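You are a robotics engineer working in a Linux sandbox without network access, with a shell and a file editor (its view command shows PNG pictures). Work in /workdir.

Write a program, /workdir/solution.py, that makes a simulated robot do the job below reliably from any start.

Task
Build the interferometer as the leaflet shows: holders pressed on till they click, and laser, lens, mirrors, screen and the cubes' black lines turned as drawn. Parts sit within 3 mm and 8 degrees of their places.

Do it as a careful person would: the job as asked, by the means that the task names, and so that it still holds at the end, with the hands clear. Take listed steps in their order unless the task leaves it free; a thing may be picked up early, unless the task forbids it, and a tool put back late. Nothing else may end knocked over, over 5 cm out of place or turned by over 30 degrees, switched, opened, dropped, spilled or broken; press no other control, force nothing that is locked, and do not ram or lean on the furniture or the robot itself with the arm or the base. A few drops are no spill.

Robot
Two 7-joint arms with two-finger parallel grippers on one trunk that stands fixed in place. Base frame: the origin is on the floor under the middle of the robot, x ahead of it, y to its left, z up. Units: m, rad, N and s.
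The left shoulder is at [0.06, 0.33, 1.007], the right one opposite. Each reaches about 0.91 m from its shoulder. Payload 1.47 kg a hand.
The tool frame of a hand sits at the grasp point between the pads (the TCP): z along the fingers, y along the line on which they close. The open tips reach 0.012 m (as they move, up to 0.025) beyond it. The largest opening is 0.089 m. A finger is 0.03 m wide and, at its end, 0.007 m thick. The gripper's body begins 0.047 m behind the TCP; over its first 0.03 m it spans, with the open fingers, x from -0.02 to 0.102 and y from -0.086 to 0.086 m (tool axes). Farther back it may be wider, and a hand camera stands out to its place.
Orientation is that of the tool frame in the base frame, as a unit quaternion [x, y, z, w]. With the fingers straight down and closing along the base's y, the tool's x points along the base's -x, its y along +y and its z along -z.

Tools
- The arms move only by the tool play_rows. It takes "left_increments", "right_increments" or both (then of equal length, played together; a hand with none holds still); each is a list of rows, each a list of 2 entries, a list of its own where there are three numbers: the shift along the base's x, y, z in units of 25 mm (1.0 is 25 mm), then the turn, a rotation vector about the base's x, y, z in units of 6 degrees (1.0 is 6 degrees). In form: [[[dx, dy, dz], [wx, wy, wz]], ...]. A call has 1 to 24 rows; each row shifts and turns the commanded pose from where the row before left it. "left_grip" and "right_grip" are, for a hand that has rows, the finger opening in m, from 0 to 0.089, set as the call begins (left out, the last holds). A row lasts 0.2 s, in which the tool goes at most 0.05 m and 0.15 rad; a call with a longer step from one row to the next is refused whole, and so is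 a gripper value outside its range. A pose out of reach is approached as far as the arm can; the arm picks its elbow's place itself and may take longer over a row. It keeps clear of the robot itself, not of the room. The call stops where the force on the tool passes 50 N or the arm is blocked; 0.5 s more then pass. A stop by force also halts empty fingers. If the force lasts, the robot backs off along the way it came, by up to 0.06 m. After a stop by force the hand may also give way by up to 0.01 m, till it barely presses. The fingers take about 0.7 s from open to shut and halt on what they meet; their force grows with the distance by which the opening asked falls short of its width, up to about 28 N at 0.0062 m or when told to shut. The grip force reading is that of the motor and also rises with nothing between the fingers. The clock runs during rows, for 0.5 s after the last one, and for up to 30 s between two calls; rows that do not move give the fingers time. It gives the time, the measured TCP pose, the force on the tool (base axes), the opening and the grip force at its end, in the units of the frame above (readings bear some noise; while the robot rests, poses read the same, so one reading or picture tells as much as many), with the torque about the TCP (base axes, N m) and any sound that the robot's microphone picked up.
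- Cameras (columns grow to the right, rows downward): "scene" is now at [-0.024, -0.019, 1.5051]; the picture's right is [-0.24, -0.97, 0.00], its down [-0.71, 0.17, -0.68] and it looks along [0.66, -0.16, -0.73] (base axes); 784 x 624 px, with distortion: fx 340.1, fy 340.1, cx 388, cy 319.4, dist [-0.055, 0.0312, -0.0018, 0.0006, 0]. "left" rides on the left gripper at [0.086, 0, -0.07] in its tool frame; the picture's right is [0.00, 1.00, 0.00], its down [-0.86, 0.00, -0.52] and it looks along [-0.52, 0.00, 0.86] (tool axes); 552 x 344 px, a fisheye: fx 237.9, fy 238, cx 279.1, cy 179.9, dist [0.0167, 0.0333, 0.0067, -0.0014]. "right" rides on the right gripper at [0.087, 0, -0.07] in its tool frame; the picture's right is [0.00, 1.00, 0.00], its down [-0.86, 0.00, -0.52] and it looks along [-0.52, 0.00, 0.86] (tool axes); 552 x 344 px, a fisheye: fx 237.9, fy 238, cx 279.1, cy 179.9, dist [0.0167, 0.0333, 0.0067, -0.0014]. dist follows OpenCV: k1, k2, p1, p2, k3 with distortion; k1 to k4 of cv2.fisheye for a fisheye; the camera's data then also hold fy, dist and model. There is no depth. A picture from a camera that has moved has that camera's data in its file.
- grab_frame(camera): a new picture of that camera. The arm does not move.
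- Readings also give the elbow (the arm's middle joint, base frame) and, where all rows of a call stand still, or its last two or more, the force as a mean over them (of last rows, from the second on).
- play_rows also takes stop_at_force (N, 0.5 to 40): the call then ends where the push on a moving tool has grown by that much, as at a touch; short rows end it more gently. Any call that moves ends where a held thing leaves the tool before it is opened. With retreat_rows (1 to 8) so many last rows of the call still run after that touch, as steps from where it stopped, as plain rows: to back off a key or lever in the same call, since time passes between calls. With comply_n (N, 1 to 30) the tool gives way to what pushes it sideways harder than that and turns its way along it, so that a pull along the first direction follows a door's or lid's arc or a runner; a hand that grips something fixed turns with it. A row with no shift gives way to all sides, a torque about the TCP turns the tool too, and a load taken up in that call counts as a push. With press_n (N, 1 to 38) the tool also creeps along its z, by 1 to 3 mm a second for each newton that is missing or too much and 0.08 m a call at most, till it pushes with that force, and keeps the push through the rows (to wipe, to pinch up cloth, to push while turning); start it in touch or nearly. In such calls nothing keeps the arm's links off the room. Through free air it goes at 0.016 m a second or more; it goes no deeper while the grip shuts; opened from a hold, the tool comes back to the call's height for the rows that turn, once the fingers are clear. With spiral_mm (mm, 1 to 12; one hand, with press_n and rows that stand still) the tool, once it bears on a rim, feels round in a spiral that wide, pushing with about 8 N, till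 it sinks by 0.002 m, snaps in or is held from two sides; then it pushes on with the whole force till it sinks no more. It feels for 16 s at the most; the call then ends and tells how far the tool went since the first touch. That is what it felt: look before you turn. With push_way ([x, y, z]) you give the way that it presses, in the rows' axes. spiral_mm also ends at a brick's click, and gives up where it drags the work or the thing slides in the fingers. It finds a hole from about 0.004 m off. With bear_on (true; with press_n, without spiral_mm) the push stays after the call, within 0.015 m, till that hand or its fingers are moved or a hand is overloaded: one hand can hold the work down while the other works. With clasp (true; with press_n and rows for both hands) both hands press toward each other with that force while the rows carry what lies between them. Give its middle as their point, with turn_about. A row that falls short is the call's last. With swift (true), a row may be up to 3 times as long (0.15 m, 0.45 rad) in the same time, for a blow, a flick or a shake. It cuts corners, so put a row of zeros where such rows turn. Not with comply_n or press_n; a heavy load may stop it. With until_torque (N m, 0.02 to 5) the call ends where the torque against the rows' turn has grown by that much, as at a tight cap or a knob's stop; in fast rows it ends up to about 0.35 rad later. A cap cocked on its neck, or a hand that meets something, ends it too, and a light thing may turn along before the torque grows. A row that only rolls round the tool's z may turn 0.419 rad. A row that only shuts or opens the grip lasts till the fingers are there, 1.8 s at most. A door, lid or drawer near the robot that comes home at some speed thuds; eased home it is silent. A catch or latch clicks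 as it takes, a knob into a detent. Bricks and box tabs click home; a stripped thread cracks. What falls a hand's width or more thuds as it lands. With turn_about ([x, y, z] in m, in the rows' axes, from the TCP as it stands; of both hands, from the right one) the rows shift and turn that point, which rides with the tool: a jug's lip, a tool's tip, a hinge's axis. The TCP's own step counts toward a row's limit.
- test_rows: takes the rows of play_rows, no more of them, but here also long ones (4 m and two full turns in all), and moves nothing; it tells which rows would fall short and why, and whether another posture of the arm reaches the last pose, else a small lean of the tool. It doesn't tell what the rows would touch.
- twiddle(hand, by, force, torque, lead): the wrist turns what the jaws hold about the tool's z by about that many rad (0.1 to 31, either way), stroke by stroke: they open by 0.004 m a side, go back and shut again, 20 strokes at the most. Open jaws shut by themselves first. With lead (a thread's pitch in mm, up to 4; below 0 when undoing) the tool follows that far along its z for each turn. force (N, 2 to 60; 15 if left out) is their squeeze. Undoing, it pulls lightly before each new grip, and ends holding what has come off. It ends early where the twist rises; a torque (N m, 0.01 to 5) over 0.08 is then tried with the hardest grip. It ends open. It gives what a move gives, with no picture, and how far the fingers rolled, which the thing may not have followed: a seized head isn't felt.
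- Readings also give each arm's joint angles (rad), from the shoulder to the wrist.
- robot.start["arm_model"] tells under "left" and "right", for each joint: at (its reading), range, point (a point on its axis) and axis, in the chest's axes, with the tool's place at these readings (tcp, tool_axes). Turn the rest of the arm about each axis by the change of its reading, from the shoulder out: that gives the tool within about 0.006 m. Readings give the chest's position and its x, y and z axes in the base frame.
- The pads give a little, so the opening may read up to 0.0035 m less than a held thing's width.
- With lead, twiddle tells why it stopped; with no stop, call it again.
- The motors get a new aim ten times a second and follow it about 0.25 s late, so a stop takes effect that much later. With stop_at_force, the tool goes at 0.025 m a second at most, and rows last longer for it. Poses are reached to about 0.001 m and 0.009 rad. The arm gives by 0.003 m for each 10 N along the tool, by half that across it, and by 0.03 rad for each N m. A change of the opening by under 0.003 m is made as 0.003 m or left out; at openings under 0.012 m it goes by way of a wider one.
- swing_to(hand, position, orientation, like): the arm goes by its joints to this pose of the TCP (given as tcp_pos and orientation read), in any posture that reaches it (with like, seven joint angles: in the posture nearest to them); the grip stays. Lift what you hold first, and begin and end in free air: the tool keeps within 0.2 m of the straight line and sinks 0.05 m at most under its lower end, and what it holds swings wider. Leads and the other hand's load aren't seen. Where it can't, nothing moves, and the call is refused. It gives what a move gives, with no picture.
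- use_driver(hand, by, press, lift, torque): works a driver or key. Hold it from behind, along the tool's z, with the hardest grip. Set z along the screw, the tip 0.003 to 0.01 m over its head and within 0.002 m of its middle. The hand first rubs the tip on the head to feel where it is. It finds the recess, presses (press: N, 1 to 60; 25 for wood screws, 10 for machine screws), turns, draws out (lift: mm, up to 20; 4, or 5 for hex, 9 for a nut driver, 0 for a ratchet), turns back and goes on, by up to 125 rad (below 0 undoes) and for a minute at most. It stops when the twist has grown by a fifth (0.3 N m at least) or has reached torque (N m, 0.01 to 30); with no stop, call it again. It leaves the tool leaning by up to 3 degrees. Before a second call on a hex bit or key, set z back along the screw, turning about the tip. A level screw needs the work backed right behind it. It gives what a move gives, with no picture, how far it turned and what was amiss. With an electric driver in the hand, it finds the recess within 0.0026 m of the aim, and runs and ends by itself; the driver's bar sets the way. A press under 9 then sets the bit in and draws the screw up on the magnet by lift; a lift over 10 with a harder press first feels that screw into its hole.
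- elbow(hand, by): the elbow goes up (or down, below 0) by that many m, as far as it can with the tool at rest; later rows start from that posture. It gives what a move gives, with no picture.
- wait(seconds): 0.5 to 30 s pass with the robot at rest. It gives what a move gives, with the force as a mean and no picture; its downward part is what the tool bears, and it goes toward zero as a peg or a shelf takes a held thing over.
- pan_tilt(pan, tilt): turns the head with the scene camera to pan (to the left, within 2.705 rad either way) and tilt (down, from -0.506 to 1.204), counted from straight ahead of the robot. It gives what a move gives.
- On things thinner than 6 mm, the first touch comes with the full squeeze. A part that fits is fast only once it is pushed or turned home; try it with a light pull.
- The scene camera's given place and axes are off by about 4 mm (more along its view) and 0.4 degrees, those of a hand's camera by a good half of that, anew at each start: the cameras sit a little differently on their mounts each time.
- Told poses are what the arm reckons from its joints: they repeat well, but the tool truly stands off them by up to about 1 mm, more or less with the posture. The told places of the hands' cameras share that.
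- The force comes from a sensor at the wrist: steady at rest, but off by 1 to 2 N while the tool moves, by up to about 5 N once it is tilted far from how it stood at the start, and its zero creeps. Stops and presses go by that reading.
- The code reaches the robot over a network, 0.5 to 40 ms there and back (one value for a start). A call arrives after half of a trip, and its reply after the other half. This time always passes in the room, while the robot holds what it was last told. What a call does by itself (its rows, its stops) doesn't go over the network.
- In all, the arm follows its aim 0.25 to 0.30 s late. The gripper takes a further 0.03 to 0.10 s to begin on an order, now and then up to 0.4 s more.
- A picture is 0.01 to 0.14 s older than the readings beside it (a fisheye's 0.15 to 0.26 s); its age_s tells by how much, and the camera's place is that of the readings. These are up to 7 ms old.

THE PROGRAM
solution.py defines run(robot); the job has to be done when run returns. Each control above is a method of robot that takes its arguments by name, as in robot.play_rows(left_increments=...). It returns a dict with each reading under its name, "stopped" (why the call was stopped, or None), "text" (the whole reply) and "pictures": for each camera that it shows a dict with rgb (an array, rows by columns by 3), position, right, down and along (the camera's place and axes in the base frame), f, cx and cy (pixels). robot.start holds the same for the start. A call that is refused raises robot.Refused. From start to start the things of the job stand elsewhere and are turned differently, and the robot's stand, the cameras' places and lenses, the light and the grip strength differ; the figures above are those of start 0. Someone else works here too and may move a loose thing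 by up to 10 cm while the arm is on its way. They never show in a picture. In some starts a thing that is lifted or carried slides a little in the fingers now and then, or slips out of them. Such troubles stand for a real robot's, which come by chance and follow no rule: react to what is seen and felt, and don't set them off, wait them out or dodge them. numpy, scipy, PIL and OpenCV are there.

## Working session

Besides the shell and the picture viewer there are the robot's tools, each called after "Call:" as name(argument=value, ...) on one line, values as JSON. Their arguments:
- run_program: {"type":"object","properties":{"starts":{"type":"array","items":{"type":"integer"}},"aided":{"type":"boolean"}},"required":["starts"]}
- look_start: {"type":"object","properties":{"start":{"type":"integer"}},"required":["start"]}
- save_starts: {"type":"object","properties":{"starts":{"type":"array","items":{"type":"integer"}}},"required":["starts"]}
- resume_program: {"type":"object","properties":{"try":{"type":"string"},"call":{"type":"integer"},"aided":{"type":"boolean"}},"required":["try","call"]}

Start 0 reads:
time_s: 0.0
left_tcp_pos: [0.4569, -0.0731, 1.0374]
left_orientation: [0.001, 1.0, 0.0, 0.0]
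left_force: [0.0, 0.0, 0.0]
left_torque: [0.0, 0.0, 0.0]
left_width: 0.0889
left_grip_force: 0.1
left_joint angles: [0.812, 0.307, -0.023, 1.447, 0.007, 1.388, -2.354]
left_elbow: [0.1572, 0.2301, 1.27]
right_tcp_pos: [0.3481, -0.4154, 0.9874]
right_orientation: [-0.001, 1.0, 0.004, -0.001]
right_force: [0.0, 0.0, 0.0]
right_torque: [0.0, 0.0, 0.0]
right_width: 0.0889
right_grip_force: 0.1
right_joint angles: [-1.117, -0.785, 0.648, 2.496, 0.456, 1.349, 2.403]
right_elbow: [0.011, -0.157, 1.2439]
chest position: [-0.0001, 0.0001, 1.007]
chest axes: [[1.0, -0.0004, 0.0], [0.0004, 1.0, 0.0], [0.0, 0.0, 1.0]]
head pan, tilt: [-0.239, 0.824]
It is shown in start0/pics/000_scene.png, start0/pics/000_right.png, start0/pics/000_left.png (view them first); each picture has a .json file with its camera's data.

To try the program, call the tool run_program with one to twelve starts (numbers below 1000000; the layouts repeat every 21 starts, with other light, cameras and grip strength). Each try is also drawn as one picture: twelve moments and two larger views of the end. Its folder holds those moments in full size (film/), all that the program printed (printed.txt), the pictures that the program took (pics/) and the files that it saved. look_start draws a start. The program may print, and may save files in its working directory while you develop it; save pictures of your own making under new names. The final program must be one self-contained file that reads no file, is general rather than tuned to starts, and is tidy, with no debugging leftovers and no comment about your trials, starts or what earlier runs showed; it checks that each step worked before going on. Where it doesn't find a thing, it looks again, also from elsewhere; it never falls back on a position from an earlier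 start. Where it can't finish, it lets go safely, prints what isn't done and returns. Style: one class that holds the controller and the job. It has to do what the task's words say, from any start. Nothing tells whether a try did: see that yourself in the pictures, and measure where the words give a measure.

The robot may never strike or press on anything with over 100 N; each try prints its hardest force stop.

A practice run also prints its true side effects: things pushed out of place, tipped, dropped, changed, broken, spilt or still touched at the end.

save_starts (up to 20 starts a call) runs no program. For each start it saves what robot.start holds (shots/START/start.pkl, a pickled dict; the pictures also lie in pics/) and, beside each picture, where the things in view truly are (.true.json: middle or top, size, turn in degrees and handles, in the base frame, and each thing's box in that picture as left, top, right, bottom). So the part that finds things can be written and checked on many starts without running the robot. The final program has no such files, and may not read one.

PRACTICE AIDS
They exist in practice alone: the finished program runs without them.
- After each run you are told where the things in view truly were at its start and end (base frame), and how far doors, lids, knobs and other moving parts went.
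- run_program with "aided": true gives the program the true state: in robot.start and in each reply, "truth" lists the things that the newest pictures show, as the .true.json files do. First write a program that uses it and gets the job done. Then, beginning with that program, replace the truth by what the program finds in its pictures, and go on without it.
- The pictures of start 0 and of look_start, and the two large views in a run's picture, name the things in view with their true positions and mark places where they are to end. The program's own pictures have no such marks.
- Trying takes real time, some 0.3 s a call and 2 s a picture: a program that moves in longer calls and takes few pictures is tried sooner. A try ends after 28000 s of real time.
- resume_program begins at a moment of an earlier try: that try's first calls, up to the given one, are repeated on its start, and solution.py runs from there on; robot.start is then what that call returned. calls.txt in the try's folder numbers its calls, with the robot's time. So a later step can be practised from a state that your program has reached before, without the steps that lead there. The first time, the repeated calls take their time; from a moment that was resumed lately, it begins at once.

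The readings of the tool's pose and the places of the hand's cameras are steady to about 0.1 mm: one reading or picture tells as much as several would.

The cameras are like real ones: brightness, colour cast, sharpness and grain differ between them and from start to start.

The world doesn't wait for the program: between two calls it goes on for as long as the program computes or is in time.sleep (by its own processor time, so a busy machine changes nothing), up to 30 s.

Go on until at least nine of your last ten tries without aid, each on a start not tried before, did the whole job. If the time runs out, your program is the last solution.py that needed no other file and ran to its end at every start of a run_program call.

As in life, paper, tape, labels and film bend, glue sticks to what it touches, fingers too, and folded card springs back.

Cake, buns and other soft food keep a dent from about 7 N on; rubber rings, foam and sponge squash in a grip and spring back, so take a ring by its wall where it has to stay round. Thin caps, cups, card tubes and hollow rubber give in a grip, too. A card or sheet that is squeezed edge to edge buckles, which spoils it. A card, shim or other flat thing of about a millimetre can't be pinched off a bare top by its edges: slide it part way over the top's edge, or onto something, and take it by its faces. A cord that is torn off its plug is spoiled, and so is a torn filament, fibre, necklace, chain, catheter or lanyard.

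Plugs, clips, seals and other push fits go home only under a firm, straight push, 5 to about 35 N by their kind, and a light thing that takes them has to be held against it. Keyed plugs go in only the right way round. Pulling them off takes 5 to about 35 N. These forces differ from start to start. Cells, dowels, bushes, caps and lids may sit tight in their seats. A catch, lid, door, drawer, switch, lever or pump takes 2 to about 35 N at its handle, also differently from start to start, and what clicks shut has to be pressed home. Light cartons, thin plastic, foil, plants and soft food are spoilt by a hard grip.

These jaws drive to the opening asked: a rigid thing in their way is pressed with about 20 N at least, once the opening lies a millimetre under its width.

```bash
cd /workdir; ls -laR . | head -50; cat start0/pics/*.json; nproc; free -g; python3 -V; pip list 2>/dev/null
```

```text
.:
total 16
drwxr-xr-x  4 agent agent 4096 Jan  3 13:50 .
drwxr-xr-x 22 root  root  4096 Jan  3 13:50 ..
drwxr-xr-x  2 agent agent 4096 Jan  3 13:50 pics
drwxr-xr-x  3 agent agent 4096 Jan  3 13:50 start0

./pics:
total 8
drwxr-xr-x 2 agent agent 4096 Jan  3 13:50 .
drwxr-xr-x 4 agent agent 4096 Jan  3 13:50 ..

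./start0:
total 12
drwxr-xr-x 3 agent agent 4096 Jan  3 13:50 .
drwxr-xr-x 4 agent agent 4096 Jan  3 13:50 ..
drwxr-xr-x 2 agent agent 4096 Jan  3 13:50 pics

./start0/pics:
total 1296
drwxr-xr-x 2 agent agent   4096 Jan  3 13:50 .
drwxr-xr-x 3 agent agent   4096 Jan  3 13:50 ..
-rw-r--r-- 1 agent agent    269 Jan  1  1970 000_left.json
-rw-r--r-- 1 agent agent 273209 Jan  1  1970 000_left.png
-rw-r--r-- 1 agent agent    270 Jan  1  1970 000_right.json
-rw-r--r-- 1 agent agent 267126 Jan  1  1970 000_right.png
-rw-r--r-- 1 agent agent    277 Jan  1  1970 000_scene.json
-rw-r--r-- 1 agent agent 758362 Jan  1  1970 000_scene.png
{"position": [0.3715, -0.0738, 1.108], "right": [0.0007, 1.0, 0.001], "down": [0.8559, -0.0012, 0.5171], "along": [0.5171, 0.0005, -0.8559], "f": 237.9, "cx": 279.1, "cy": 179.9, "fy": 238.0, "dist": [0.0167, 0.0333, 0.0067, -0.0014], "model": "fisheye", "age_s": 0.16}{"position": [0.2612, -0.4159, 1.058], "right": [-0.0019, 1.0, 0.0084], "down": [0.8572, -0.0027, 0.515], "along": [0.515, 0.0082, -0.8571], "f": 237.9, "cx": 279.1, "cy": 179.9, "fy": 238.0, "dist": [0.0167, 0.0333, 0.0067, -0.0014], "model": "fisheye", "age_s": 0.178}{"position": [-0.024, -0.019, 1.5051], "right": [-0.2367, -0.9716, 0.0], "down": [-0.7127, 0.1737, -0.6796], "along": [0.6603, -0.1609, -0.7336], "f": 340.1, "cx": 388.0, "cy": 319.4, "fy": 340.1, "dist": [-0.055, 0.0312, -0.0018, 0.0006, 0], "model": "radial", "age_s": 0.034}2
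               total        used        free      shared  buff/cache   available
Mem:               3           0           3           0           0           3
Swap:              0           0           0
Python 3.13.15
```

View /workdir/start0/pics/000_scene.png

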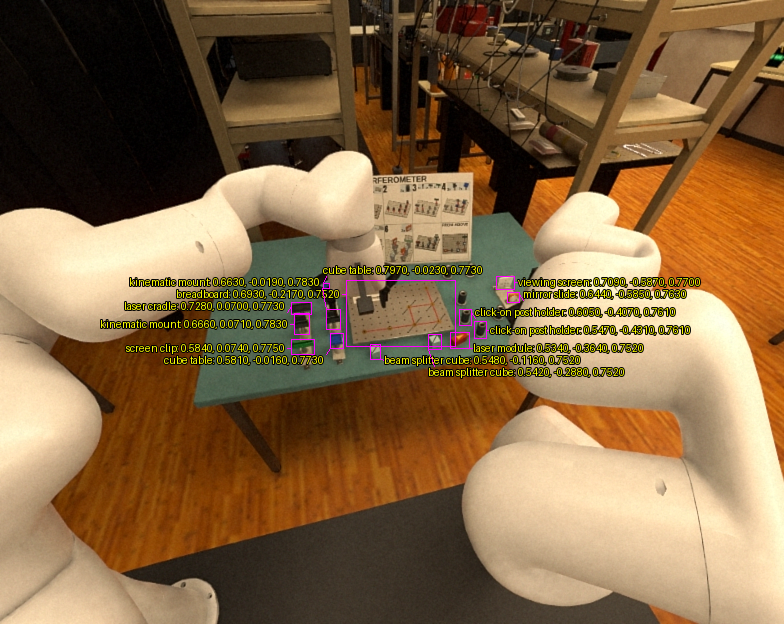

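View /workdir/start0/pics/000_right.png

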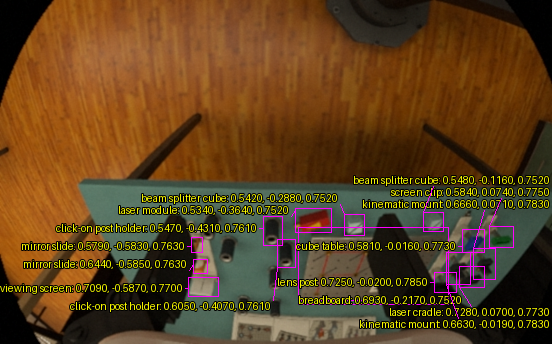

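View /workdir/start0/pics/000_left.png

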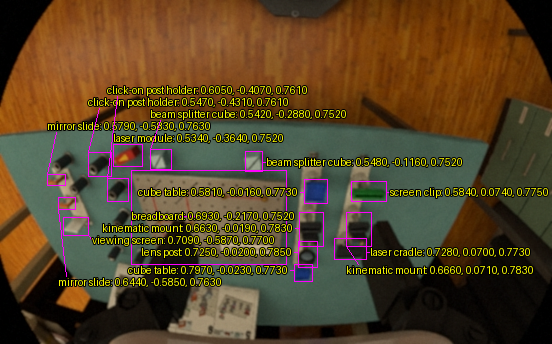

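Call:
save_starts(starts=[0,1,2,3,4,5,6,7,8,9,10,11,12,13,14,15,16,17,18,19])

```text
shots/0: start.pkl, pics/000_scene.true.json, pics/000_right.true.json, pics/000_left.true.json
shots/1: start.pkl, pics/000_scene.true.json, pics/000_right.true.json, pics/000_left.true.json
shots/2: start.pkl, pics/000_scene.true.json, pics/000_right.true.json, pics/000_left.true.json
shots/3: start.pkl, pics/000_scene.true.json, pics/000_right.true.json, pics/000_left.true.json
shots/4: start.pkl, pics/000_scene.true.json, pics/000_right.true.json, pics/000_left.true.json
shots/5: start.pkl, pics/000_scene.true.json, pics/000_right.true.json, pics/000_left.true.json
shots/6: start.pkl, pics/000_scene.true.json, pics/000_right.true.json, pics/000_left.true.json
shots/7: start.pkl, pics/000_scene.true.json, pics/000_right.true.json, pics/000_left.true.json
shots/8: start.pkl, pics/000_scene.true.json, pics/000_right.true.json, pics/000_left.true.json
shots/9: start.pkl, pics/000_scene.true.json, pics/000_right.true.json, pics/000_left.true.json
shots/10: start.pkl, pics/000_scene.true.json, pics/000_right.true.json, pics/000_left.true.json
shots/11: start.pkl, pics/000_scene.true.json, pics/000_right.true.json, pics/000_left.true.json
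shots/12: start.pkl, pics/000_scene.true.json, pics/000_right.true.json, pics/000_left.true.json
shots/13: start.pkl, pics/000_scene.true.json, pics/000_right.true.json, pics/000_left.true.json
shots/14: start.pkl, pics/000_scene.true.json, pics/000_right.true.json, pics/000_left.true.json
shots/15: start.pkl, pics/000_scene.true.json, pics/000_right.true.json, pics/000_left.true.json
shots/16: start.pkl, pics/000_scene.true.json, pics/000_right.true.json, pics/000_left.true.json
shots/17: start.pkl, pics/000_scene.true.json, pics/000_right.true.json, pics/000_left.true.json
shots/18: start.pkl, pics/000_scene.true.json, pics/000_right.true.json, pics/000_left.true.json
shots/19: start.pkl, pics/000_scene.true.json, pics/000_right.true.json, pics/000_left.true.json
```

```bash
cd /workdir; ls -R shots/0; cat shots/0/pics/000_scene.true.json; echo; cat shots/0/pics/000_left.true.json; python3 -c "
import pickle
d=pickle.load(open('shots/0/start.pkl','rb'))
for k,v in d.items():
    if k=='pictures':
        for c,p in v.items(): print(c,{a:(b if a!='rgb' else b.shape) for a,b in p.items()})
    else: print(k,v)
"
```

```text
shots/0:
pics
start.pkl

shots/0/pics:
000_left.json
000_left.png
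000_left.true.json
000_right.json
000_right.png
000_right.true.json
000_scene.json
000_scene.png
000_scene.true.json
{"time_s": 0.0, "things": [{"name": "breadboard", "centre": [0.693, -0.217, 0.752], "size": [0.3, 0.229, 0.025], "yaw": -93.0, "tilt": 0, "foot_top_z": [0.74, 0.765], "box": [346, 280, 455, 346]}, {"name": "laser cradle", "centre": [0.728, 0.07, 0.773], "size": [0.058, 0.026, 0.057], "yaw": -92.0, "tilt": 0, "foot_top_z": [0.745, 0.802], "box": [291, 302, 311, 314]}, {"name": "lens post", "centre": [0.725, -0.02, 0.785], "size": [0.033, 0.012, 0.08], "yaw": -92.0, "tilt": 0, "foot_top_z": [0.745, 0.825]}, {"name": "cube table", "centre": [0.581, -0.016, 0.773], "size": [0.033, 0.033, 0.056], "yaw": -92.0, "tilt": 0, "foot_top_z": [0.745, 0.801], "box": [330, 333, 343, 348]}, {"name": "kinematic mount", "centre": [0.663, -0.019, 0.783], "size": [0.04, 0.033, 0.077], "yaw": -92.0, "tilt": 2, "foot_top_z": [0.744, 0.822], "box": [326, 309, 340, 329]}, {"name": "kinematic mount", "centre": [0.666, 0.071, 0.783], "size": [0.04, 0.033, 0.077], "yaw": -92.0, "tilt": 2, "foot_top_z": [0.744, 0.822], "box": [294, 313, 309, 334]}, {"name": "cube table", "centre": [0.797, -0.023, 0.773], "size": [0.033, 0.033, 0.056], "yaw": -92.0, "tilt": 0, "foot_top_z": [0.745, 0.801], "box": [323, 283, 329, 288]}, {"name": "screen clip", "centre": [0.584, 0.074, 0.775], "size": [0.058, 0.013, 0.06], "yaw": -92.0, "tilt": 0, "foot_top_z": [0.745, 0.805], "box": [291, 339, 314, 354]}, {"name": "laser module", "centre": [0.534, -0.364, 0.752], "size": [0.06, 0.018, 0.025], "yaw": -71.0, "tilt": 0, "foot_top_z": [0.74, 0.765], "box": [450, 332, 469, 348]}, {"name": "beam splitter cube", "centre": [0.548, -0.116, 0.752], "size": [0.025, 0.025, 0.025], "yaw": -84.0, "tilt": 0, "foot_top_z":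 [0.74, 0.765], "box": [370, 344, 380, 359]}, {"name": "mirror slide", "centre": [0.579, -0.583, 0.763], "size": [0.032, 0.008, 0.036], "yaw": -92.0, "tilt": 0, "foot_top_z": [0.745, 0.781]}, {"name": "beam splitter cube", "centre": [0.542, -0.288, 0.752], "size": [0.025, 0.025, 0.025], "yaw": -84.0, "tilt": 0, "foot_top_z": [0.74, 0.765], "box": [428, 334, 441, 349]}, {"name": "mirror slide", "centre": [0.644, -0.585, 0.763], "size": [0.032, 0.008, 0.036], "yaw": -92.0, "tilt": 0, "foot_top_z": [0.745, 0.781], "box": [507, 292, 519, 302]}, {"name": "viewing screen", "centre": [0.709, -0.587, 0.77], "size": [0.05, 0.005, 0.05], "yaw": -92.0, "tilt": 0, "foot_top_z": [0.745, 0.795], "box": [496, 276, 514, 289]}, {"name": "click-on post holder", "centre": [0.547, -0.431, 0.761], "size": [0.033, 0.031, 0.043], "yaw": -79.0, "tilt": 0, "foot_top_z": [0.74, 0.783], "box": [474, 321, 486, 338]}, {"name": "click-on post holder", "centre": [0.605, -0.407, 0.761], "size": [0.033, 0.031, 0.043], "yaw": -75.0, "tilt": 0, "foot_top_z": [0.74, 0.783], "box": [459, 309, 471, 325]}]}
{"time_s": 0.0, "things": [{"name": "breadboard", "centre": [0.693, -0.217, 0.752], "size": [0.3, 0.229, 0.025], "yaw": -93.0, "tilt": 0, "foot_top_z": [0.74, 0.765], "box": [131, 170, 286, 264]}, {"name": "laser cradle", "centre": [0.728, 0.07, 0.773], "size": [0.058, 0.026, 0.057], "yaw": -92.0, "tilt": 0, "foot_top_z": [0.745, 0.802], "box": [334, 238, 366, 259]}, {"name": "lens post", "centre": [0.725, -0.02, 0.785], "size": [0.033, 0.012, 0.08], "yaw": -92.0, "tilt": 0, "foot_top_z": [0.745, 0.825], "box": [298, 241, 317, 267]}, {"name": "cube table", "centre": [0.581, -0.016, 0.773], "size": [0.033, 0.033, 0.056], "yaw": -92.0, "tilt": 0, "foot_top_z": [0.745, 0.801], "box": [304, 179, 327, 203]}, {"name":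 "kinematic mount", "centre": [0.663, -0.019, 0.783], "size": [0.04, 0.033, 0.077], "yaw": -92.0, "tilt": 2, "foot_top_z": [0.744, 0.822], "box": [299, 212, 323, 246]}, {"name": "kinematic mount", "centre": [0.666, 0.071, 0.783], "size": [0.04, 0.033, 0.077], "yaw": -92.0, "tilt": 2, "foot_top_z": [0.744, 0.822], "box": [346, 212, 371, 246]}, {"name": "cube table", "centre": [0.797, -0.023, 0.773], "size": [0.033, 0.033, 0.056], "yaw": -92.0, "tilt": 0, "foot_top_z": [0.745, 0.801], "box": [294, 264, 312, 281]}, {"name": "screen clip", "centre": [0.584, 0.074, 0.775], "size": [0.058, 0.013, 0.06], "yaw": -92.0, "tilt": 0, "foot_top_z": [0.745, 0.805], "box": [351, 181, 386, 201]}, {"name": "laser module", "centre": [0.534, -0.364, 0.752], "size": [0.06, 0.018, 0.025], "yaw": -71.0, "tilt": 0, "foot_top_z": [0.74, 0.765], "box": [113, 144, 142, 166]}, {"name": "beam splitter cube", "centre": [0.548, -0.116, 0.752], "size": [0.025, 0.025, 0.025], "yaw": -84.0, "tilt": 0, "foot_top_z": [0.74, 0.765], "box": [245, 151, 262, 171]}, {"name": "mirror slide", "centre": [0.579, -0.583, 0.763], "size": [0.032, 0.008, 0.036], "yaw": -92.0, "tilt": 0, "foot_top_z": [0.745, 0.781], "box": [47, 174, 65, 185]}, {"name": "beam splitter cube", "centre": [0.542, -0.288, 0.752], "size": [0.025, 0.025, 0.025], "yaw": -84.0, "tilt": 0, "foot_top_z": [0.74, 0.765], "box": [150, 149, 171, 169]}, {"name": "mirror slide", "centre": [0.644, -0.585, 0.763], "size": [0.032, 0.008, 0.036], "yaw": -92.0, "tilt": 0, "foot_top_z": [0.745, 0.781], "box": [58, 197, 75, 209]}, {"name": "viewing screen", "centre": [0.709, -0.587, 0.77], "size": [0.05, 0.005, 0.05], "yaw": -92.0, "tilt": 0, "foot_top_z": [0.745, 0.795], "box": [63, 217, 88, 235]}, {"name": "click-on post holder", "centre": [0.547, -0.431, 0.761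], "size": [0.033, 0.031, 0.043], "yaw": -79.0, "tilt": 0, "foot_top_z": [0.74, 0.783], "box": [88, 152, 111, 176]}, {"name": "click-on post holder", "centre": [0.605, -0.407, 0.761], "size": [0.033, 0.031, 0.043], "yaw": -75.0, "tilt": 0, "foot_top_z": [0.74, 0.783], "box": [107, 178, 128, 201]}]}stopped None
text time_s: 0.0
left_tcp_pos: [0.4569, -0.0731, 1.0374]
left_orientation: [0.001, 1.0, 0.0, 0.0]
left_force: [0.0, 0.0, 0.0]
left_torque: [0.0, 0.0, 0.0]
left_width: 0.0889
left_grip_force: 0.1
left_joint angles: [0.812, 0.307, -0.023, 1.447, 0.007, 1.388, -2.354]
left_elbow: [0.1572, 0.2301, 1.27]
right_tcp_pos: [0.3481, -0.4154, 0.9874]
right_orientation: [-0.001, 1.0, 0.004, -0.001]
right_force: [0.0, 0.0, 0.0]
right_torque: [0.0, 0.0, 0.0]
right_width: 0.0889
right_grip_force: 0.1
right_joint angles: [-1.117, -0.785, 0.648, 2.496, 0.456, 1.349, 2.403]
right_elbow: [0.011, -0.157, 1.2439]
chest position: [-0.0001, 0.0001, 1.007]
chest axes: [[1.0, -0.0004, 0.0], [0.0004, 1.0, 0.0], [0.0, 0.0, 1.0]]
head pan, tilt: [-0.239, 0.824]
time_s 0.0
left_tcp_pos [0.4569, -0.0731, 1.0374]
left_orientation [0.001, 1.0, 0.0, 0.0]
left_force [0.0, 0.0, 0.0]
left_torque [0.0, 0.0, 0.0]
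left_width 0.0889
left_grip_force 0.1
left_joint angles [0.812, 0.307, -0.023, 1.447, 0.007, 1.388, -2.354]
left_elbow [0.1572, 0.2301, 1.27]
right_tcp_pos [0.3481, -0.4154, 0.9874]
right_orientation [-0.001, 1.0, 0.004, -0.001]
right_force [0.0, 0.0, 0.0]
right_torque [0.0, 0.0, 0.0]
right_width 0.0889
right_grip_force 0.1
right_joint angles [-1.117, -0.785, 0.648, 2.496, 0.456, 1.349, 2.403]
right_elbow [0.011, -0.157, 1.2439]
chest position [-0.0001, 0.0001, 1.007]
chest axes [[1.0, -0.0004, 0.0], [0.0004, 1.0, 0.0], [0.0, 0.0, 1.0]]
head pan, tilt [-0.239, 0.824]
scene {'position': array([-0.024 , -0.019 ,  1.5051]), 'right': array([-0.2367, -0.9716,  0.    ]), 'down': array([-0.7127,  0.1737, -0.6796]), 'along': array([ 0.6603, -0.1609, -0.7336]), 'f': 340.1, 'cx': 388.0, 'cy': 319.4, 'fy': 340.1, 'dist': array([-0.055 ,  0.0312, -0.0018,  0.0006,  0.    ]), 'model': 'radial', 'age_s': 0.034, 'rgb': (624, 784, 3)}
right {'position': array([ 0.2612, -0.4159,  1.058 ]), 'right': array([-0.0019,  1.    ,  0.0084]), 'down': array([ 0.8572, -0.0027,  0.515 ]), 'along': array([ 0.515 ,  0.0082, -0.8571]), 'f': 237.9, 'cx': 279.1, 'cy': 179.9, 'fy': 238.0, 'dist': array([ 0.0167,  0.0333,  0.0067, -0.0014]), 'model': 'fisheye', 'age_s': 0.178, 'rgb': (344, 552, 3)}
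left {'position': array([ 0.3715, -0.0738,  1.108 ]), 'right': array([7.e-04, 1.e+00, 1.e-03]), 'down': array([ 0.8559, -0.0012,  0.5171]), 'along': array([ 5.171e-01,  5.000e-04, -8.559e-01]), 'f': 237.9, 'cx': 279.1, 'cy': 179.9, 'fy': 238.0, 'dist': array([ 0.0167,  0.0333,  0.0067, -0.0014]), 'model': 'fisheye', 'age_s': 0.16, 'rgb': (344, 552, 3)}
arm_model {'left': {'at': [0.81071, 0.3077, -0.02199, 1.44653, 0.00716, 1.38736, -2.35375], 'range': [[-3.05433, 3.05433], [-2.02458, 2.05949], [-3.05433, 3.05433], [-0.05236, 3.15905], [-3.05433, 3.05433], [-1.65806, 3.10669], [-3.05433, 3.05433]], 'point': [[0.06, 0.33, 0.0], [0.06, 0.33, 0.0], [0.1211, 0.2657, 0.2792], [0.1564, 0.2302, 0.2633], [0.4034, -0.019, 0.2771], [0.4034, -0.019, 0.2771], [0.457, -0.073, 0.1801]], 'axis': [[0.0, 0.0, -1.0], [0.7248, 0.6889, 0.0], [-0.2087, 0.2195, -0.953], [0.7102, 0.704, 0.0067], [-0.6931, 0.6974, 0.1823], [0.7093, 0.7049, -0.0004], [0.0001, 0.0004, 1.0]], 'slides': [False, False, False, False, False, False, False], 'tcp': [0.457, -0.073, 0.0303], 'tool_axes': [[-1.0, 0.0006, 0.0001], [0.0006, 1.0, -0.0004], [-0.0001, -0.0004, -1.0]]}, 'right': {'at': [-1.11771, -0.78487, 0.64734, 2.49582, 0.45623, 1.34966, 2.40297], 'range': [[-3.05433, 3.05433], [-2.02458, 2.05949], [-3.05433, 3.05433], [-0.05236, 3.15905], [-3.05433, 3.05433], [-1.65806, 3.10669], [-3.05433, 3.05433]], 'point': [[0.06, -0.33, 0.0], [0.06, -0.33, 0.0], [-0.0307, -0.1438, 0.2073], [0.0108, -0.1566, 0.2369], [0.2925, -0.366, 0.2274], [0.2925, -0.366, 0.2274], [0.3486, -0.4164, 0.1299]], 'axis': [[0.0, 0.0, 1.0], [0.8991, 0.4378, 0.0], [-0.3094, 0.6354, 0.7075], [0.5303, 0.7328, -0.4263], [0.7221, -0.6539, -0.2258], [0.6718, 0.7407, 0.0033], [-0.0026, 0.0068, -1.0]], 'slides': [False, False, False, False, False,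 False, False], 'tcp': [0.3482, -0.4153, -0.0198], 'tool_axes': [[-1.0, -0.002, 0.0026], [-0.002, 1.0, 0.0068], [-0.0026, 0.0068, -1.0]]}}
```

View /workdir/shots/0/pics/000_scene.png

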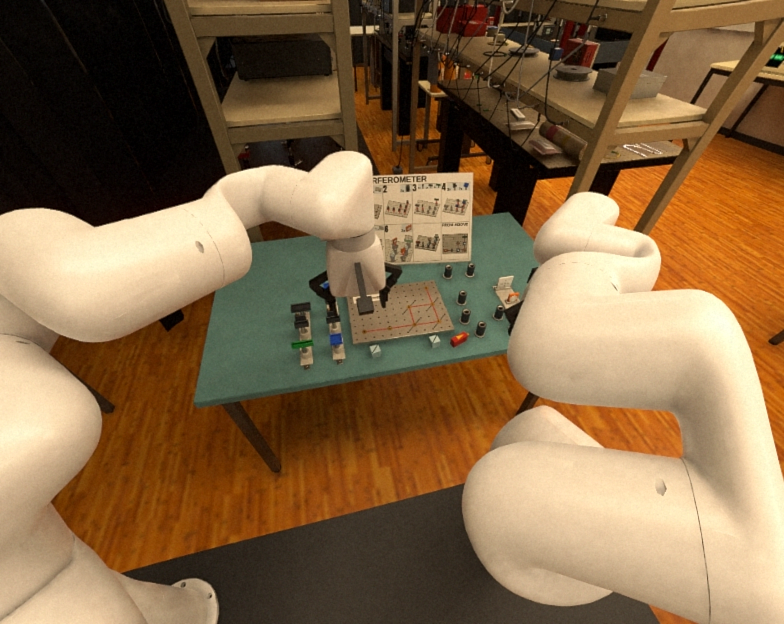

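```bash
cd /workdir; mkdir -p v; cat > sheet.py <<'E'
import pickle,cv2,numpy as np,json
for k in range(4):
    ims=[]
    for s in range(k*6,min(20,k*6+6)):
        im=cv2.imread(f'shots/{s}/pics/000_scene.png')[150:430,190:610]
        im=cv2.resize(im,None,fx=1.6,fy=1.6,interpolation=cv2.INTER_CUBIC)
        cv2.putText(im,str(s),(5,25),0,1,(0,255,255),2)
        ims.append(im)
    while len(ims)<6: ims.append(ims[0]*0)
    cv2.imwrite(f'v/sheet{k}.png',np.vstack([np.hstack(ims[i:i+2]) for i in (0,2,4)]))
for s in range(20):
    d=pickle.load(open(f'shots/{s}/start.pkl','rb'))
    T={}
    for c in ('scene','left','right'):
        for t in json.load(open(f'shots/{s}/pics/000_{c}.true.json'))['things']:
            T[(t['name'],tuple(t['centre']))]=t
    print('---',s,d['left_tcp_pos'],d['right_tcp_pos'],d['head pan, tilt'],d['chest position'])
    if s<6:
      for (n,c),t in sorted(T.items()): print('   ',n,c,t['size'],t['yaw'],t['tilt'],t['foot_top_z'])
    else:
      for (n,c),t in sorted(T.items()): 
        if n=='breadboard': print('   ',n,c,t['size'],t['yaw'],t['tilt'],t['foot_top_z'])
E
python3 sheet.py
```

```text
--- 0 [0.4569, -0.0731, 1.0374] [0.3481, -0.4154, 0.9874] [-0.239, 0.824] [-0.0001, 0.0001, 1.007]
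    beam splitter cube (0.542, -0.288, 0.752) [0.025, 0.025, 0.025] -84.0 0 [0.74, 0.765]
    beam splitter cube (0.548, -0.116, 0.752) [0.025, 0.025, 0.025] -84.0 0 [0.74, 0.765]
    breadboard (0.693, -0.217, 0.752) [0.3, 0.229, 0.025] -93.0 0 [0.74, 0.765]
    click-on post holder (0.547, -0.431, 0.761) [0.033, 0.031, 0.043] -79.0 0 [0.74, 0.783]
    click-on post holder (0.605, -0.407, 0.761) [0.033, 0.031, 0.043] -75.0 0 [0.74, 0.783]
    cube table (0.581, -0.016, 0.773) [0.033, 0.033, 0.056] -92.0 0 [0.745, 0.801]
    cube table (0.797, -0.023, 0.773) [0.033, 0.033, 0.056] -92.0 0 [0.745, 0.801]
    kinematic mount (0.663, -0.019, 0.783) [0.04, 0.033, 0.077] -92.0 2 [0.744, 0.822]
    kinematic mount (0.666, 0.071, 0.783) [0.04, 0.033, 0.077] -92.0 2 [0.744, 0.822]
    laser cradle (0.728, 0.07, 0.773) [0.058, 0.026, 0.057] -92.0 0 [0.745, 0.802]
    laser module (0.534, -0.364, 0.752) [0.06, 0.018, 0.025] -71.0 0 [0.74, 0.765]
    lens post (0.725, -0.02, 0.785) [0.033, 0.012, 0.08] -92.0 0 [0.745, 0.825]
    mirror slide (0.579, -0.583, 0.763) [0.032, 0.008, 0.036] -92.0 0 [0.745, 0.781]
    mirror slide (0.644, -0.585, 0.763) [0.032, 0.008, 0.036] -92.0 0 [0.745, 0.781]
    screen clip (0.584, 0.074, 0.775) [0.058, 0.013, 0.06] -92.0 0 [0.745, 0.805]
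    viewing screen (0.709, -0.587, 0.77) [0.05, 0.005, 0.05] -92.0 0 [0.745, 0.795]
--- 1 [0.5193, -0.0273, 1.0255] [0.4624, -0.4266, 1.0873] [-0.227, 0.824] [0.0001, -0.0, 1.007]
    beam splitter cube (0.551, -0.099, 0.752) [0.025, 0.025, 0.025] -56.0 0 [0.74, 0.765]
    beam splitter cube (0.569, -0.211, 0.752) [0.025, 0.025, 0.025] -94.0 0 [0.74, 0.765]
    breadboard (0.734, -0.159, 0.752) [0.3, 0.229, 0.025] -93.0 0 [0.74, 0.765]
    click-on post holder (0.628, -0.373, 0.761) [0.033, 0.031, 0.043] -111.0 0 [0.74, 0.783]
    click-on post holder (0.688, -0.363, 0.761) [0.033, 0.031, 0.043] -84.0 0 [0.74, 0.783]
    cube table (0.573, 0.033, 0.773) [0.033, 0.033, 0.056] -84.0 0 [0.745, 0.801]
    cube table (0.788, 0.055, 0.773) [0.033, 0.033, 0.056] -84.0 0 [0.745, 0.801]
    kinematic mount (0.646, 0.131, 0.783) [0.04, 0.033, 0.077] -84.0 2 [0.744, 0.822]
    kinematic mount (0.655, 0.042, 0.783) [0.04, 0.033, 0.077] -84.0 2 [0.744, 0.822]
    laser cradle (0.707, 0.138, 0.773) [0.058, 0.026, 0.057] -84.0 0 [0.745, 0.802]
    laser module (0.569, -0.284, 0.752) [0.06, 0.018, 0.025] -95.0 0 [0.74, 0.765]
    lens post (0.717, 0.048, 0.785) [0.033, 0.012, 0.08] -84.0 0 [0.745, 0.825]
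    mirror slide (0.646, -0.529, 0.763) [0.032, 0.008, 0.036] -84.0 0 [0.745, 0.781]
    mirror slide (0.711, -0.522, 0.763) [0.032, 0.008, 0.036] -84.0 0 [0.745, 0.781]
    screen clip (0.564, 0.123, 0.775) [0.058, 0.013, 0.06] -84.0 0 [0.745, 0.805]
    viewing screen (0.776, -0.516, 0.77) [0.05, 0.005, 0.05] -84.0 0 [0.745, 0.795]
--- 2 [0.3904, -0.031, 1.0604] [0.408, -0.4937, 1.0693] [-0.349, 0.801] [0.0, -0.0, 1.0069]
    beam splitter cube (0.544, -0.187, 0.752) [0.025, 0.025, 0.025] -94.0 0 [0.74, 0.765]
    beam splitter cube (0.551, -0.14, 0.752) [0.025, 0.025, 0.025] -93.0 0 [0.74, 0.765]
    breadboard (0.705, -0.244, 0.752) [0.3, 0.229, 0.025] -90.0 0 [0.74, 0.765]
    click-on post holder (0.574, -0.443, 0.761) [0.033, 0.031, 0.043] -84.0 0 [0.74, 0.783]
    click-on post holder (0.633, -0.439, 0.761) [0.033, 0.031, 0.043] -78.0 0 [0.74, 0.783]
    cube table (0.602, -0.04, 0.773) [0.033, 0.033, 0.056] -94.0 0 [0.745, 0.801]
    cube table (0.818, -0.055, 0.773) [0.033, 0.033, 0.056] -94.0 0 [0.745, 0.801]
    kinematic mount (0.684, -0.046, 0.783) [0.04, 0.033, 0.077] -94.0 2 [0.744, 0.822]
    kinematic mount (0.691, 0.044, 0.783) [0.04, 0.033, 0.077] -94.0 2 [0.744, 0.822]
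    laser cradle (0.752, 0.04, 0.773) [0.058, 0.026, 0.057] -94.0 0 [0.745, 0.802]
    laser module (0.542, -0.328, 0.752) [0.06, 0.018, 0.025] -86.0 0 [0.74, 0.765]
    lens post (0.746, -0.05, 0.785) [0.033, 0.012, 0.08] -94.0 0 [0.745, 0.825]
    mirror slide (0.577, -0.606, 0.763) [0.032, 0.008, 0.036] -94.0 0 [0.745, 0.781]
    mirror slide (0.642, -0.611, 0.763) [0.032, 0.008, 0.036] -94.0 0 [0.745, 0.781]
    screen clip (0.609, 0.05, 0.775) [0.058, 0.013, 0.06] -94.0 0 [0.745, 0.805]
    viewing screen (0.707, -0.616, 0.77) [0.05, 0.005, 0.05] -94.0 0 [0.745, 0.795]
--- 3 [0.3908, 0.0282, 1.0851] [0.4159, -0.4345, 1.0862] [-0.239, 0.833] [0.0001, 0.0, 1.007]
    beam splitter cube (0.565, -0.134, 0.752) [0.025, 0.025, 0.025] -71.0 0 [0.74, 0.765]
    beam splitter cube (0.583, -0.073, 0.752) [0.025, 0.025, 0.025] -120.0 0 [0.74, 0.765]
    breadboard (0.742, -0.148, 0.752) [0.3, 0.229, 0.025] -86.0 0 [0.74, 0.765]
    click-on post holder (0.564, -0.336, 0.761) [0.033, 0.031, 0.043] -63.0 0 [0.74, 0.783]
    click-on post holder (0.631, -0.359, 0.761) [0.033, 0.031, 0.043] -52.0 0 [0.74, 0.783]
    cube table (0.575, 0.059, 0.773) [0.033, 0.033, 0.056] -85.0 0 [0.745, 0.801]
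    cube table (0.79, 0.078, 0.773) [0.033, 0.033, 0.056] -85.0 0 [0.745, 0.801]
    kinematic mount (0.649, 0.156, 0.783) [0.04, 0.033, 0.077] -85.0 2 [0.744, 0.822]
    kinematic mount (0.657, 0.066, 0.783) [0.04, 0.033, 0.077] -85.0 2 [0.744, 0.822]
    laser cradle (0.71, 0.162, 0.773) [0.058, 0.026, 0.057] -85.0 0 [0.745, 0.802]
    laser module (0.598, -0.237, 0.752) [0.06, 0.018, 0.025] -93.0 0 [0.74, 0.765]
    lens post (0.718, 0.072, 0.785) [0.033, 0.012, 0.08] -85.0 0 [0.745, 0.825]
    mirror slide (0.641, -0.504, 0.763) [0.032, 0.008, 0.036] -85.0 0 [0.745, 0.781]
    mirror slide (0.705, -0.499, 0.763) [0.032, 0.008, 0.036] -85.0 0 [0.745, 0.781]
    screen clip (0.567, 0.149, 0.775) [0.058, 0.013, 0.06] -85.0 0 [0.745, 0.805]
    viewing screen (0.77, -0.493, 0.77) [0.05, 0.005, 0.05] -85.0 0 [0.745, 0.795]
--- 4 [0.39, -0.0347, 1.0904] [0.3947, -0.5043, 1.0406] [-0.365, 0.82] [-0.0001, 0.0001, 1.0069]
    beam splitter cube (0.544, -0.322, 0.752) [0.025, 0.025, 0.025] -74.0 0 [0.74, 0.765]
    beam splitter cube (0.593, -0.249, 0.752) [0.025, 0.025, 0.025] -118.0 0 [0.74, 0.765]
    breadboard (0.743, -0.281, 0.752) [0.3, 0.229, 0.025] -94.0 0 [0.74, 0.765]
    click-on post holder (0.543, -0.47, 0.761) [0.033, 0.031, 0.043] -99.0 0 [0.74, 0.783]
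    click-on post holder (0.61, -0.462, 0.761) [0.033, 0.031, 0.043] -97.0 0 [0.74, 0.783]
    cube table (0.587, -0.04, 0.773) [0.033, 0.033, 0.056] -93.0 0 [0.745, 0.801]
    cube table (0.802, -0.053, 0.773) [0.033, 0.033, 0.056] -93.0 0 [0.745, 0.801]
    kinematic mount (0.668, -0.045, 0.783) [0.04, 0.033, 0.077] -93.0 2 [0.744, 0.822]
    kinematic mount (0.674, 0.045, 0.783) [0.04, 0.033, 0.077] -93.0 2 [0.744, 0.822]
    laser cradle (0.736, 0.042, 0.773) [0.058, 0.026, 0.057] -93.0 0 [0.745, 0.802]
    laser module (0.592, -0.377, 0.752) [0.06, 0.018, 0.025] -94.0 0 [0.74, 0.765]
    lens post (0.73, -0.048, 0.785) [0.033, 0.012, 0.08] -93.0 0 [0.745, 0.825]
    mirror slide (0.568, -0.607, 0.763) [0.032, 0.008, 0.036] -93.0 0 [0.745, 0.781]
    mirror slide (0.633, -0.61, 0.763) [0.032, 0.008, 0.036] -93.0 0 [0.745, 0.781]
    screen clip (0.592, 0.05, 0.775) [0.058, 0.013, 0.06] -93.0 0 [0.745, 0.805]
    viewing screen (0.698, -0.614, 0.77) [0.05, 0.005, 0.05] -93.0 0 [0.745, 0.795]
--- 5 [0.4536, -0.0913, 1.0166] [0.4289, -0.476, 1.0208] [-0.408, 0.817] [-0.0, -0.0001, 1.0071]
    beam splitter cube (0.516, -0.145, 0.752) [0.025, 0.025, 0.025] -106.0 0 [0.74, 0.765]
    beam splitter cube (0.517, -0.278, 0.752) [0.025, 0.025, 0.025] -107.0 0 [0.74, 0.765]
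    breadboard (0.671, -0.311, 0.752) [0.3, 0.229, 0.025] -103.0 0 [0.74, 0.765]
    click-on post holder (0.515, -0.491, 0.761) [0.033, 0.031, 0.043] -116.0 0 [0.74, 0.783]
    click-on post holder (0.568, -0.509, 0.761) [0.033, 0.031, 0.043] -93.0 0 [0.74, 0.783]
    cube table (0.563, -0.075, 0.773) [0.033, 0.033, 0.056] -98.0 0 [0.745, 0.801]
    cube table (0.777, -0.103, 0.773) [0.033, 0.033, 0.056] -98.0 0 [0.745, 0.801]
    kinematic mount (0.644, -0.085, 0.783) [0.04, 0.033, 0.077] -98.0 2 [0.744, 0.822]
    kinematic mount (0.656, 0.004, 0.783) [0.04, 0.033, 0.077] -98.0 2 [0.744, 0.822]
    laser cradle (0.717, -0.004, 0.773) [0.058, 0.026, 0.057] -98.0 0 [0.745, 0.802]
    laser module (0.485, -0.361, 0.752) [0.06, 0.018, 0.025] -99.0 0 [0.74, 0.765]
    lens post (0.705, -0.093, 0.785) [0.033, 0.012, 0.08] -98.0 0 [0.745, 0.825]
    mirror slide (0.503, -0.639, 0.763) [0.032, 0.008, 0.036] -98.0 0 [0.745, 0.781]
    mirror slide (0.568, -0.647, 0.763) [0.032, 0.008, 0.036] -98.0 0 [0.745, 0.781]
    screen clip (0.575, 0.015, 0.775) [0.058, 0.013, 0.06] -98.0 0 [0.745, 0.805]
    viewing screen (0.632, -0.656, 0.77) [0.05, 0.005, 0.05] -98.0 0 [0.745, 0.795]
--- 6 [0.3898, 0.0357, 1.0903] [0.4216, -0.4819, 1.008] [-0.234, 0.803] [0.0002, 0.0001, 1.007]
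    breadboard (0.727, -0.193, 0.752) [0.3, 0.229, 0.025] -88.0 0 [0.74, 0.765]
--- 7 [0.4627, -0.0104, 1.0841] [0.4204, -0.4835, 1.0404] [-0.164, 0.827] [0.0001, -0.0001, 1.0069]
    breadboard (0.746, -0.167, 0.752) [0.3, 0.229, 0.025] -96.0 0 [0.74, 0.765]
--- 8 [0.4624, 0.0105, 1.0436] [0.4665, -0.4369, 1.0379] [-0.244, 0.824] [0.0, -0.0001, 1.0069]
    breadboard (0.741, -0.235, 0.752) [0.3, 0.229, 0.025] -86.0 0 [0.74, 0.765]
--- 9 [0.459, -0.0614, 1.0105] [0.4404, -0.4657, 1.0472] [-0.44, 0.812] [-0.0001, -0.0001, 1.007]
    breadboard (0.636, -0.323, 0.752) [0.3, 0.229, 0.025] -104.0 0 [0.74, 0.765]
--- 10 [0.4892, -0.0193, 1.0513] [0.4057, -0.4961, 1.0395] [-0.382, 0.843] [-0.0, 0.0, 1.0068]
    breadboard (0.694, -0.273, 0.752) [0.3, 0.229, 0.025] -96.0 0 [0.74, 0.765]
--- 11 [0.4635, -0.0029, 1.0705] [0.3825, -0.4295, 1.0807] [-0.463, 0.833] [-0.0, -0.0, 1.007]
    breadboard (0.677, -0.326, 0.752) [0.3, 0.229, 0.025] -101.0 0 [0.74, 0.765]
--- 12 [0.4483, 0.4287, 1.052] [0.382, -0.5144, 1.0617] [-0.478, 0.822] [-0.0, -0.0001, 1.007]
    breadboard (0.665, -0.341, 0.752) [0.3, 0.229, 0.025] -109.0 0 [0.74, 0.765]
--- 13 [0.4626, -0.0012, 1.0902] [0.4162, -0.4867, 1.075] [-0.236, 0.808] [-0.0001, 0.0, 1.007]
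    breadboard (0.748, -0.202, 0.752) [0.3, 0.229, 0.025] -94.0 0 [0.74, 0.765]
--- 14 [0.3872, -0.0599, 1.0846] [0.37, -0.385, 1.0837] [-0.302, 0.819] [0.0, 0.0002, 1.0069]
    breadboard (0.742, -0.25, 0.752) [0.3, 0.229, 0.025] -98.0 0 [0.74, 0.765]
--- 15 [0.4631, -0.0004, 1.0697] [0.3271, -0.4598, 1.0282] [-0.288, 0.813] [0.0001, 0.0001, 1.0069]
    breadboard (0.702, -0.244, 0.752) [0.3, 0.229, 0.025] -103.0 0 [0.74, 0.765]
--- 16 [0.4584, -0.0667, 1.0247] [0.4314, -0.4733, 1.0162] [-0.4, 0.827] [0.0001, -0.0, 1.007]
    breadboard (0.691, -0.275, 0.752) [0.3, 0.229, 0.025] -100.0 0 [0.74, 0.765]
--- 17 [0.4617, -0.0257, 1.058] [0.3802, -0.4566, 0.9933] [-0.349, 0.826] [0.0001, -0.0001, 1.0069]
    breadboard (0.705, -0.262, 0.752) [0.3, 0.229, 0.025] -100.0 0 [0.74, 0.765]
--- 18 [0.4624, 0.0088, 1.0797] [0.4375, -0.4785, 0.9939] [-0.255, 0.829] [-0.0001, 0.0001, 1.0071]
    breadboard (0.719, -0.187, 0.752) [0.3, 0.229, 0.025] -97.0 0 [0.74, 0.765]
--- 19 [0.4626, -0.0085, 0.9989] [0.1873, -0.7099, 1.0127] [-0.33, 0.764] [-0.0001, -0.0, 1.0069]
    breadboard (0.638, -0.353, 0.752) [0.3, 0.229, 0.025] -108.0 0 [0.74, 0.765]
```

View /workdir/v/sheet0.png

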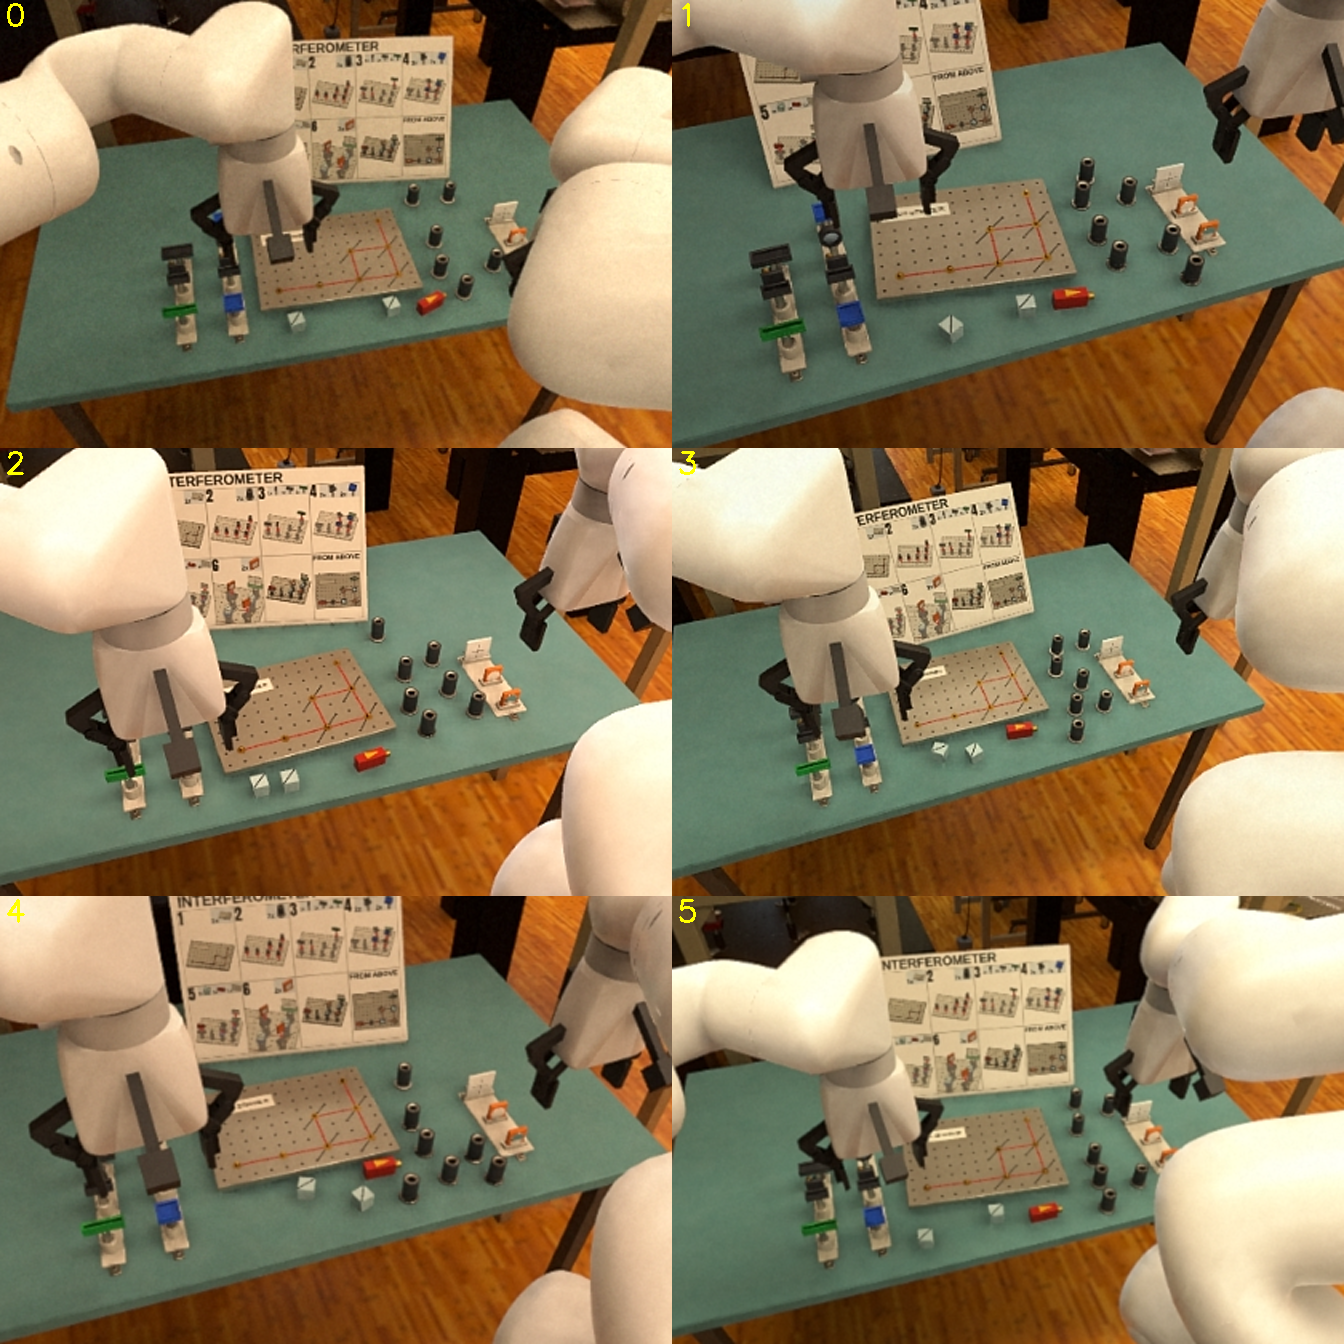

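```bash
cd /workdir; python3 -c "
import cv2,numpy as np
ims=[]
for s in range(6,20):
    im=cv2.imread(f'shots/{s}/pics/000_scene.png')[170:420,230:590]
    cv2.putText(im,str(s),(5,25),0,1,(0,255,255),2)
    ims.append(im)
ims+= [ims[0]*0]*2
cv2.imwrite('v/sheet.png',np.vstack([np.hstack(ims[i:i+4]) for i in (0,4,8,12)]))
"
```

```text
(no output)
```

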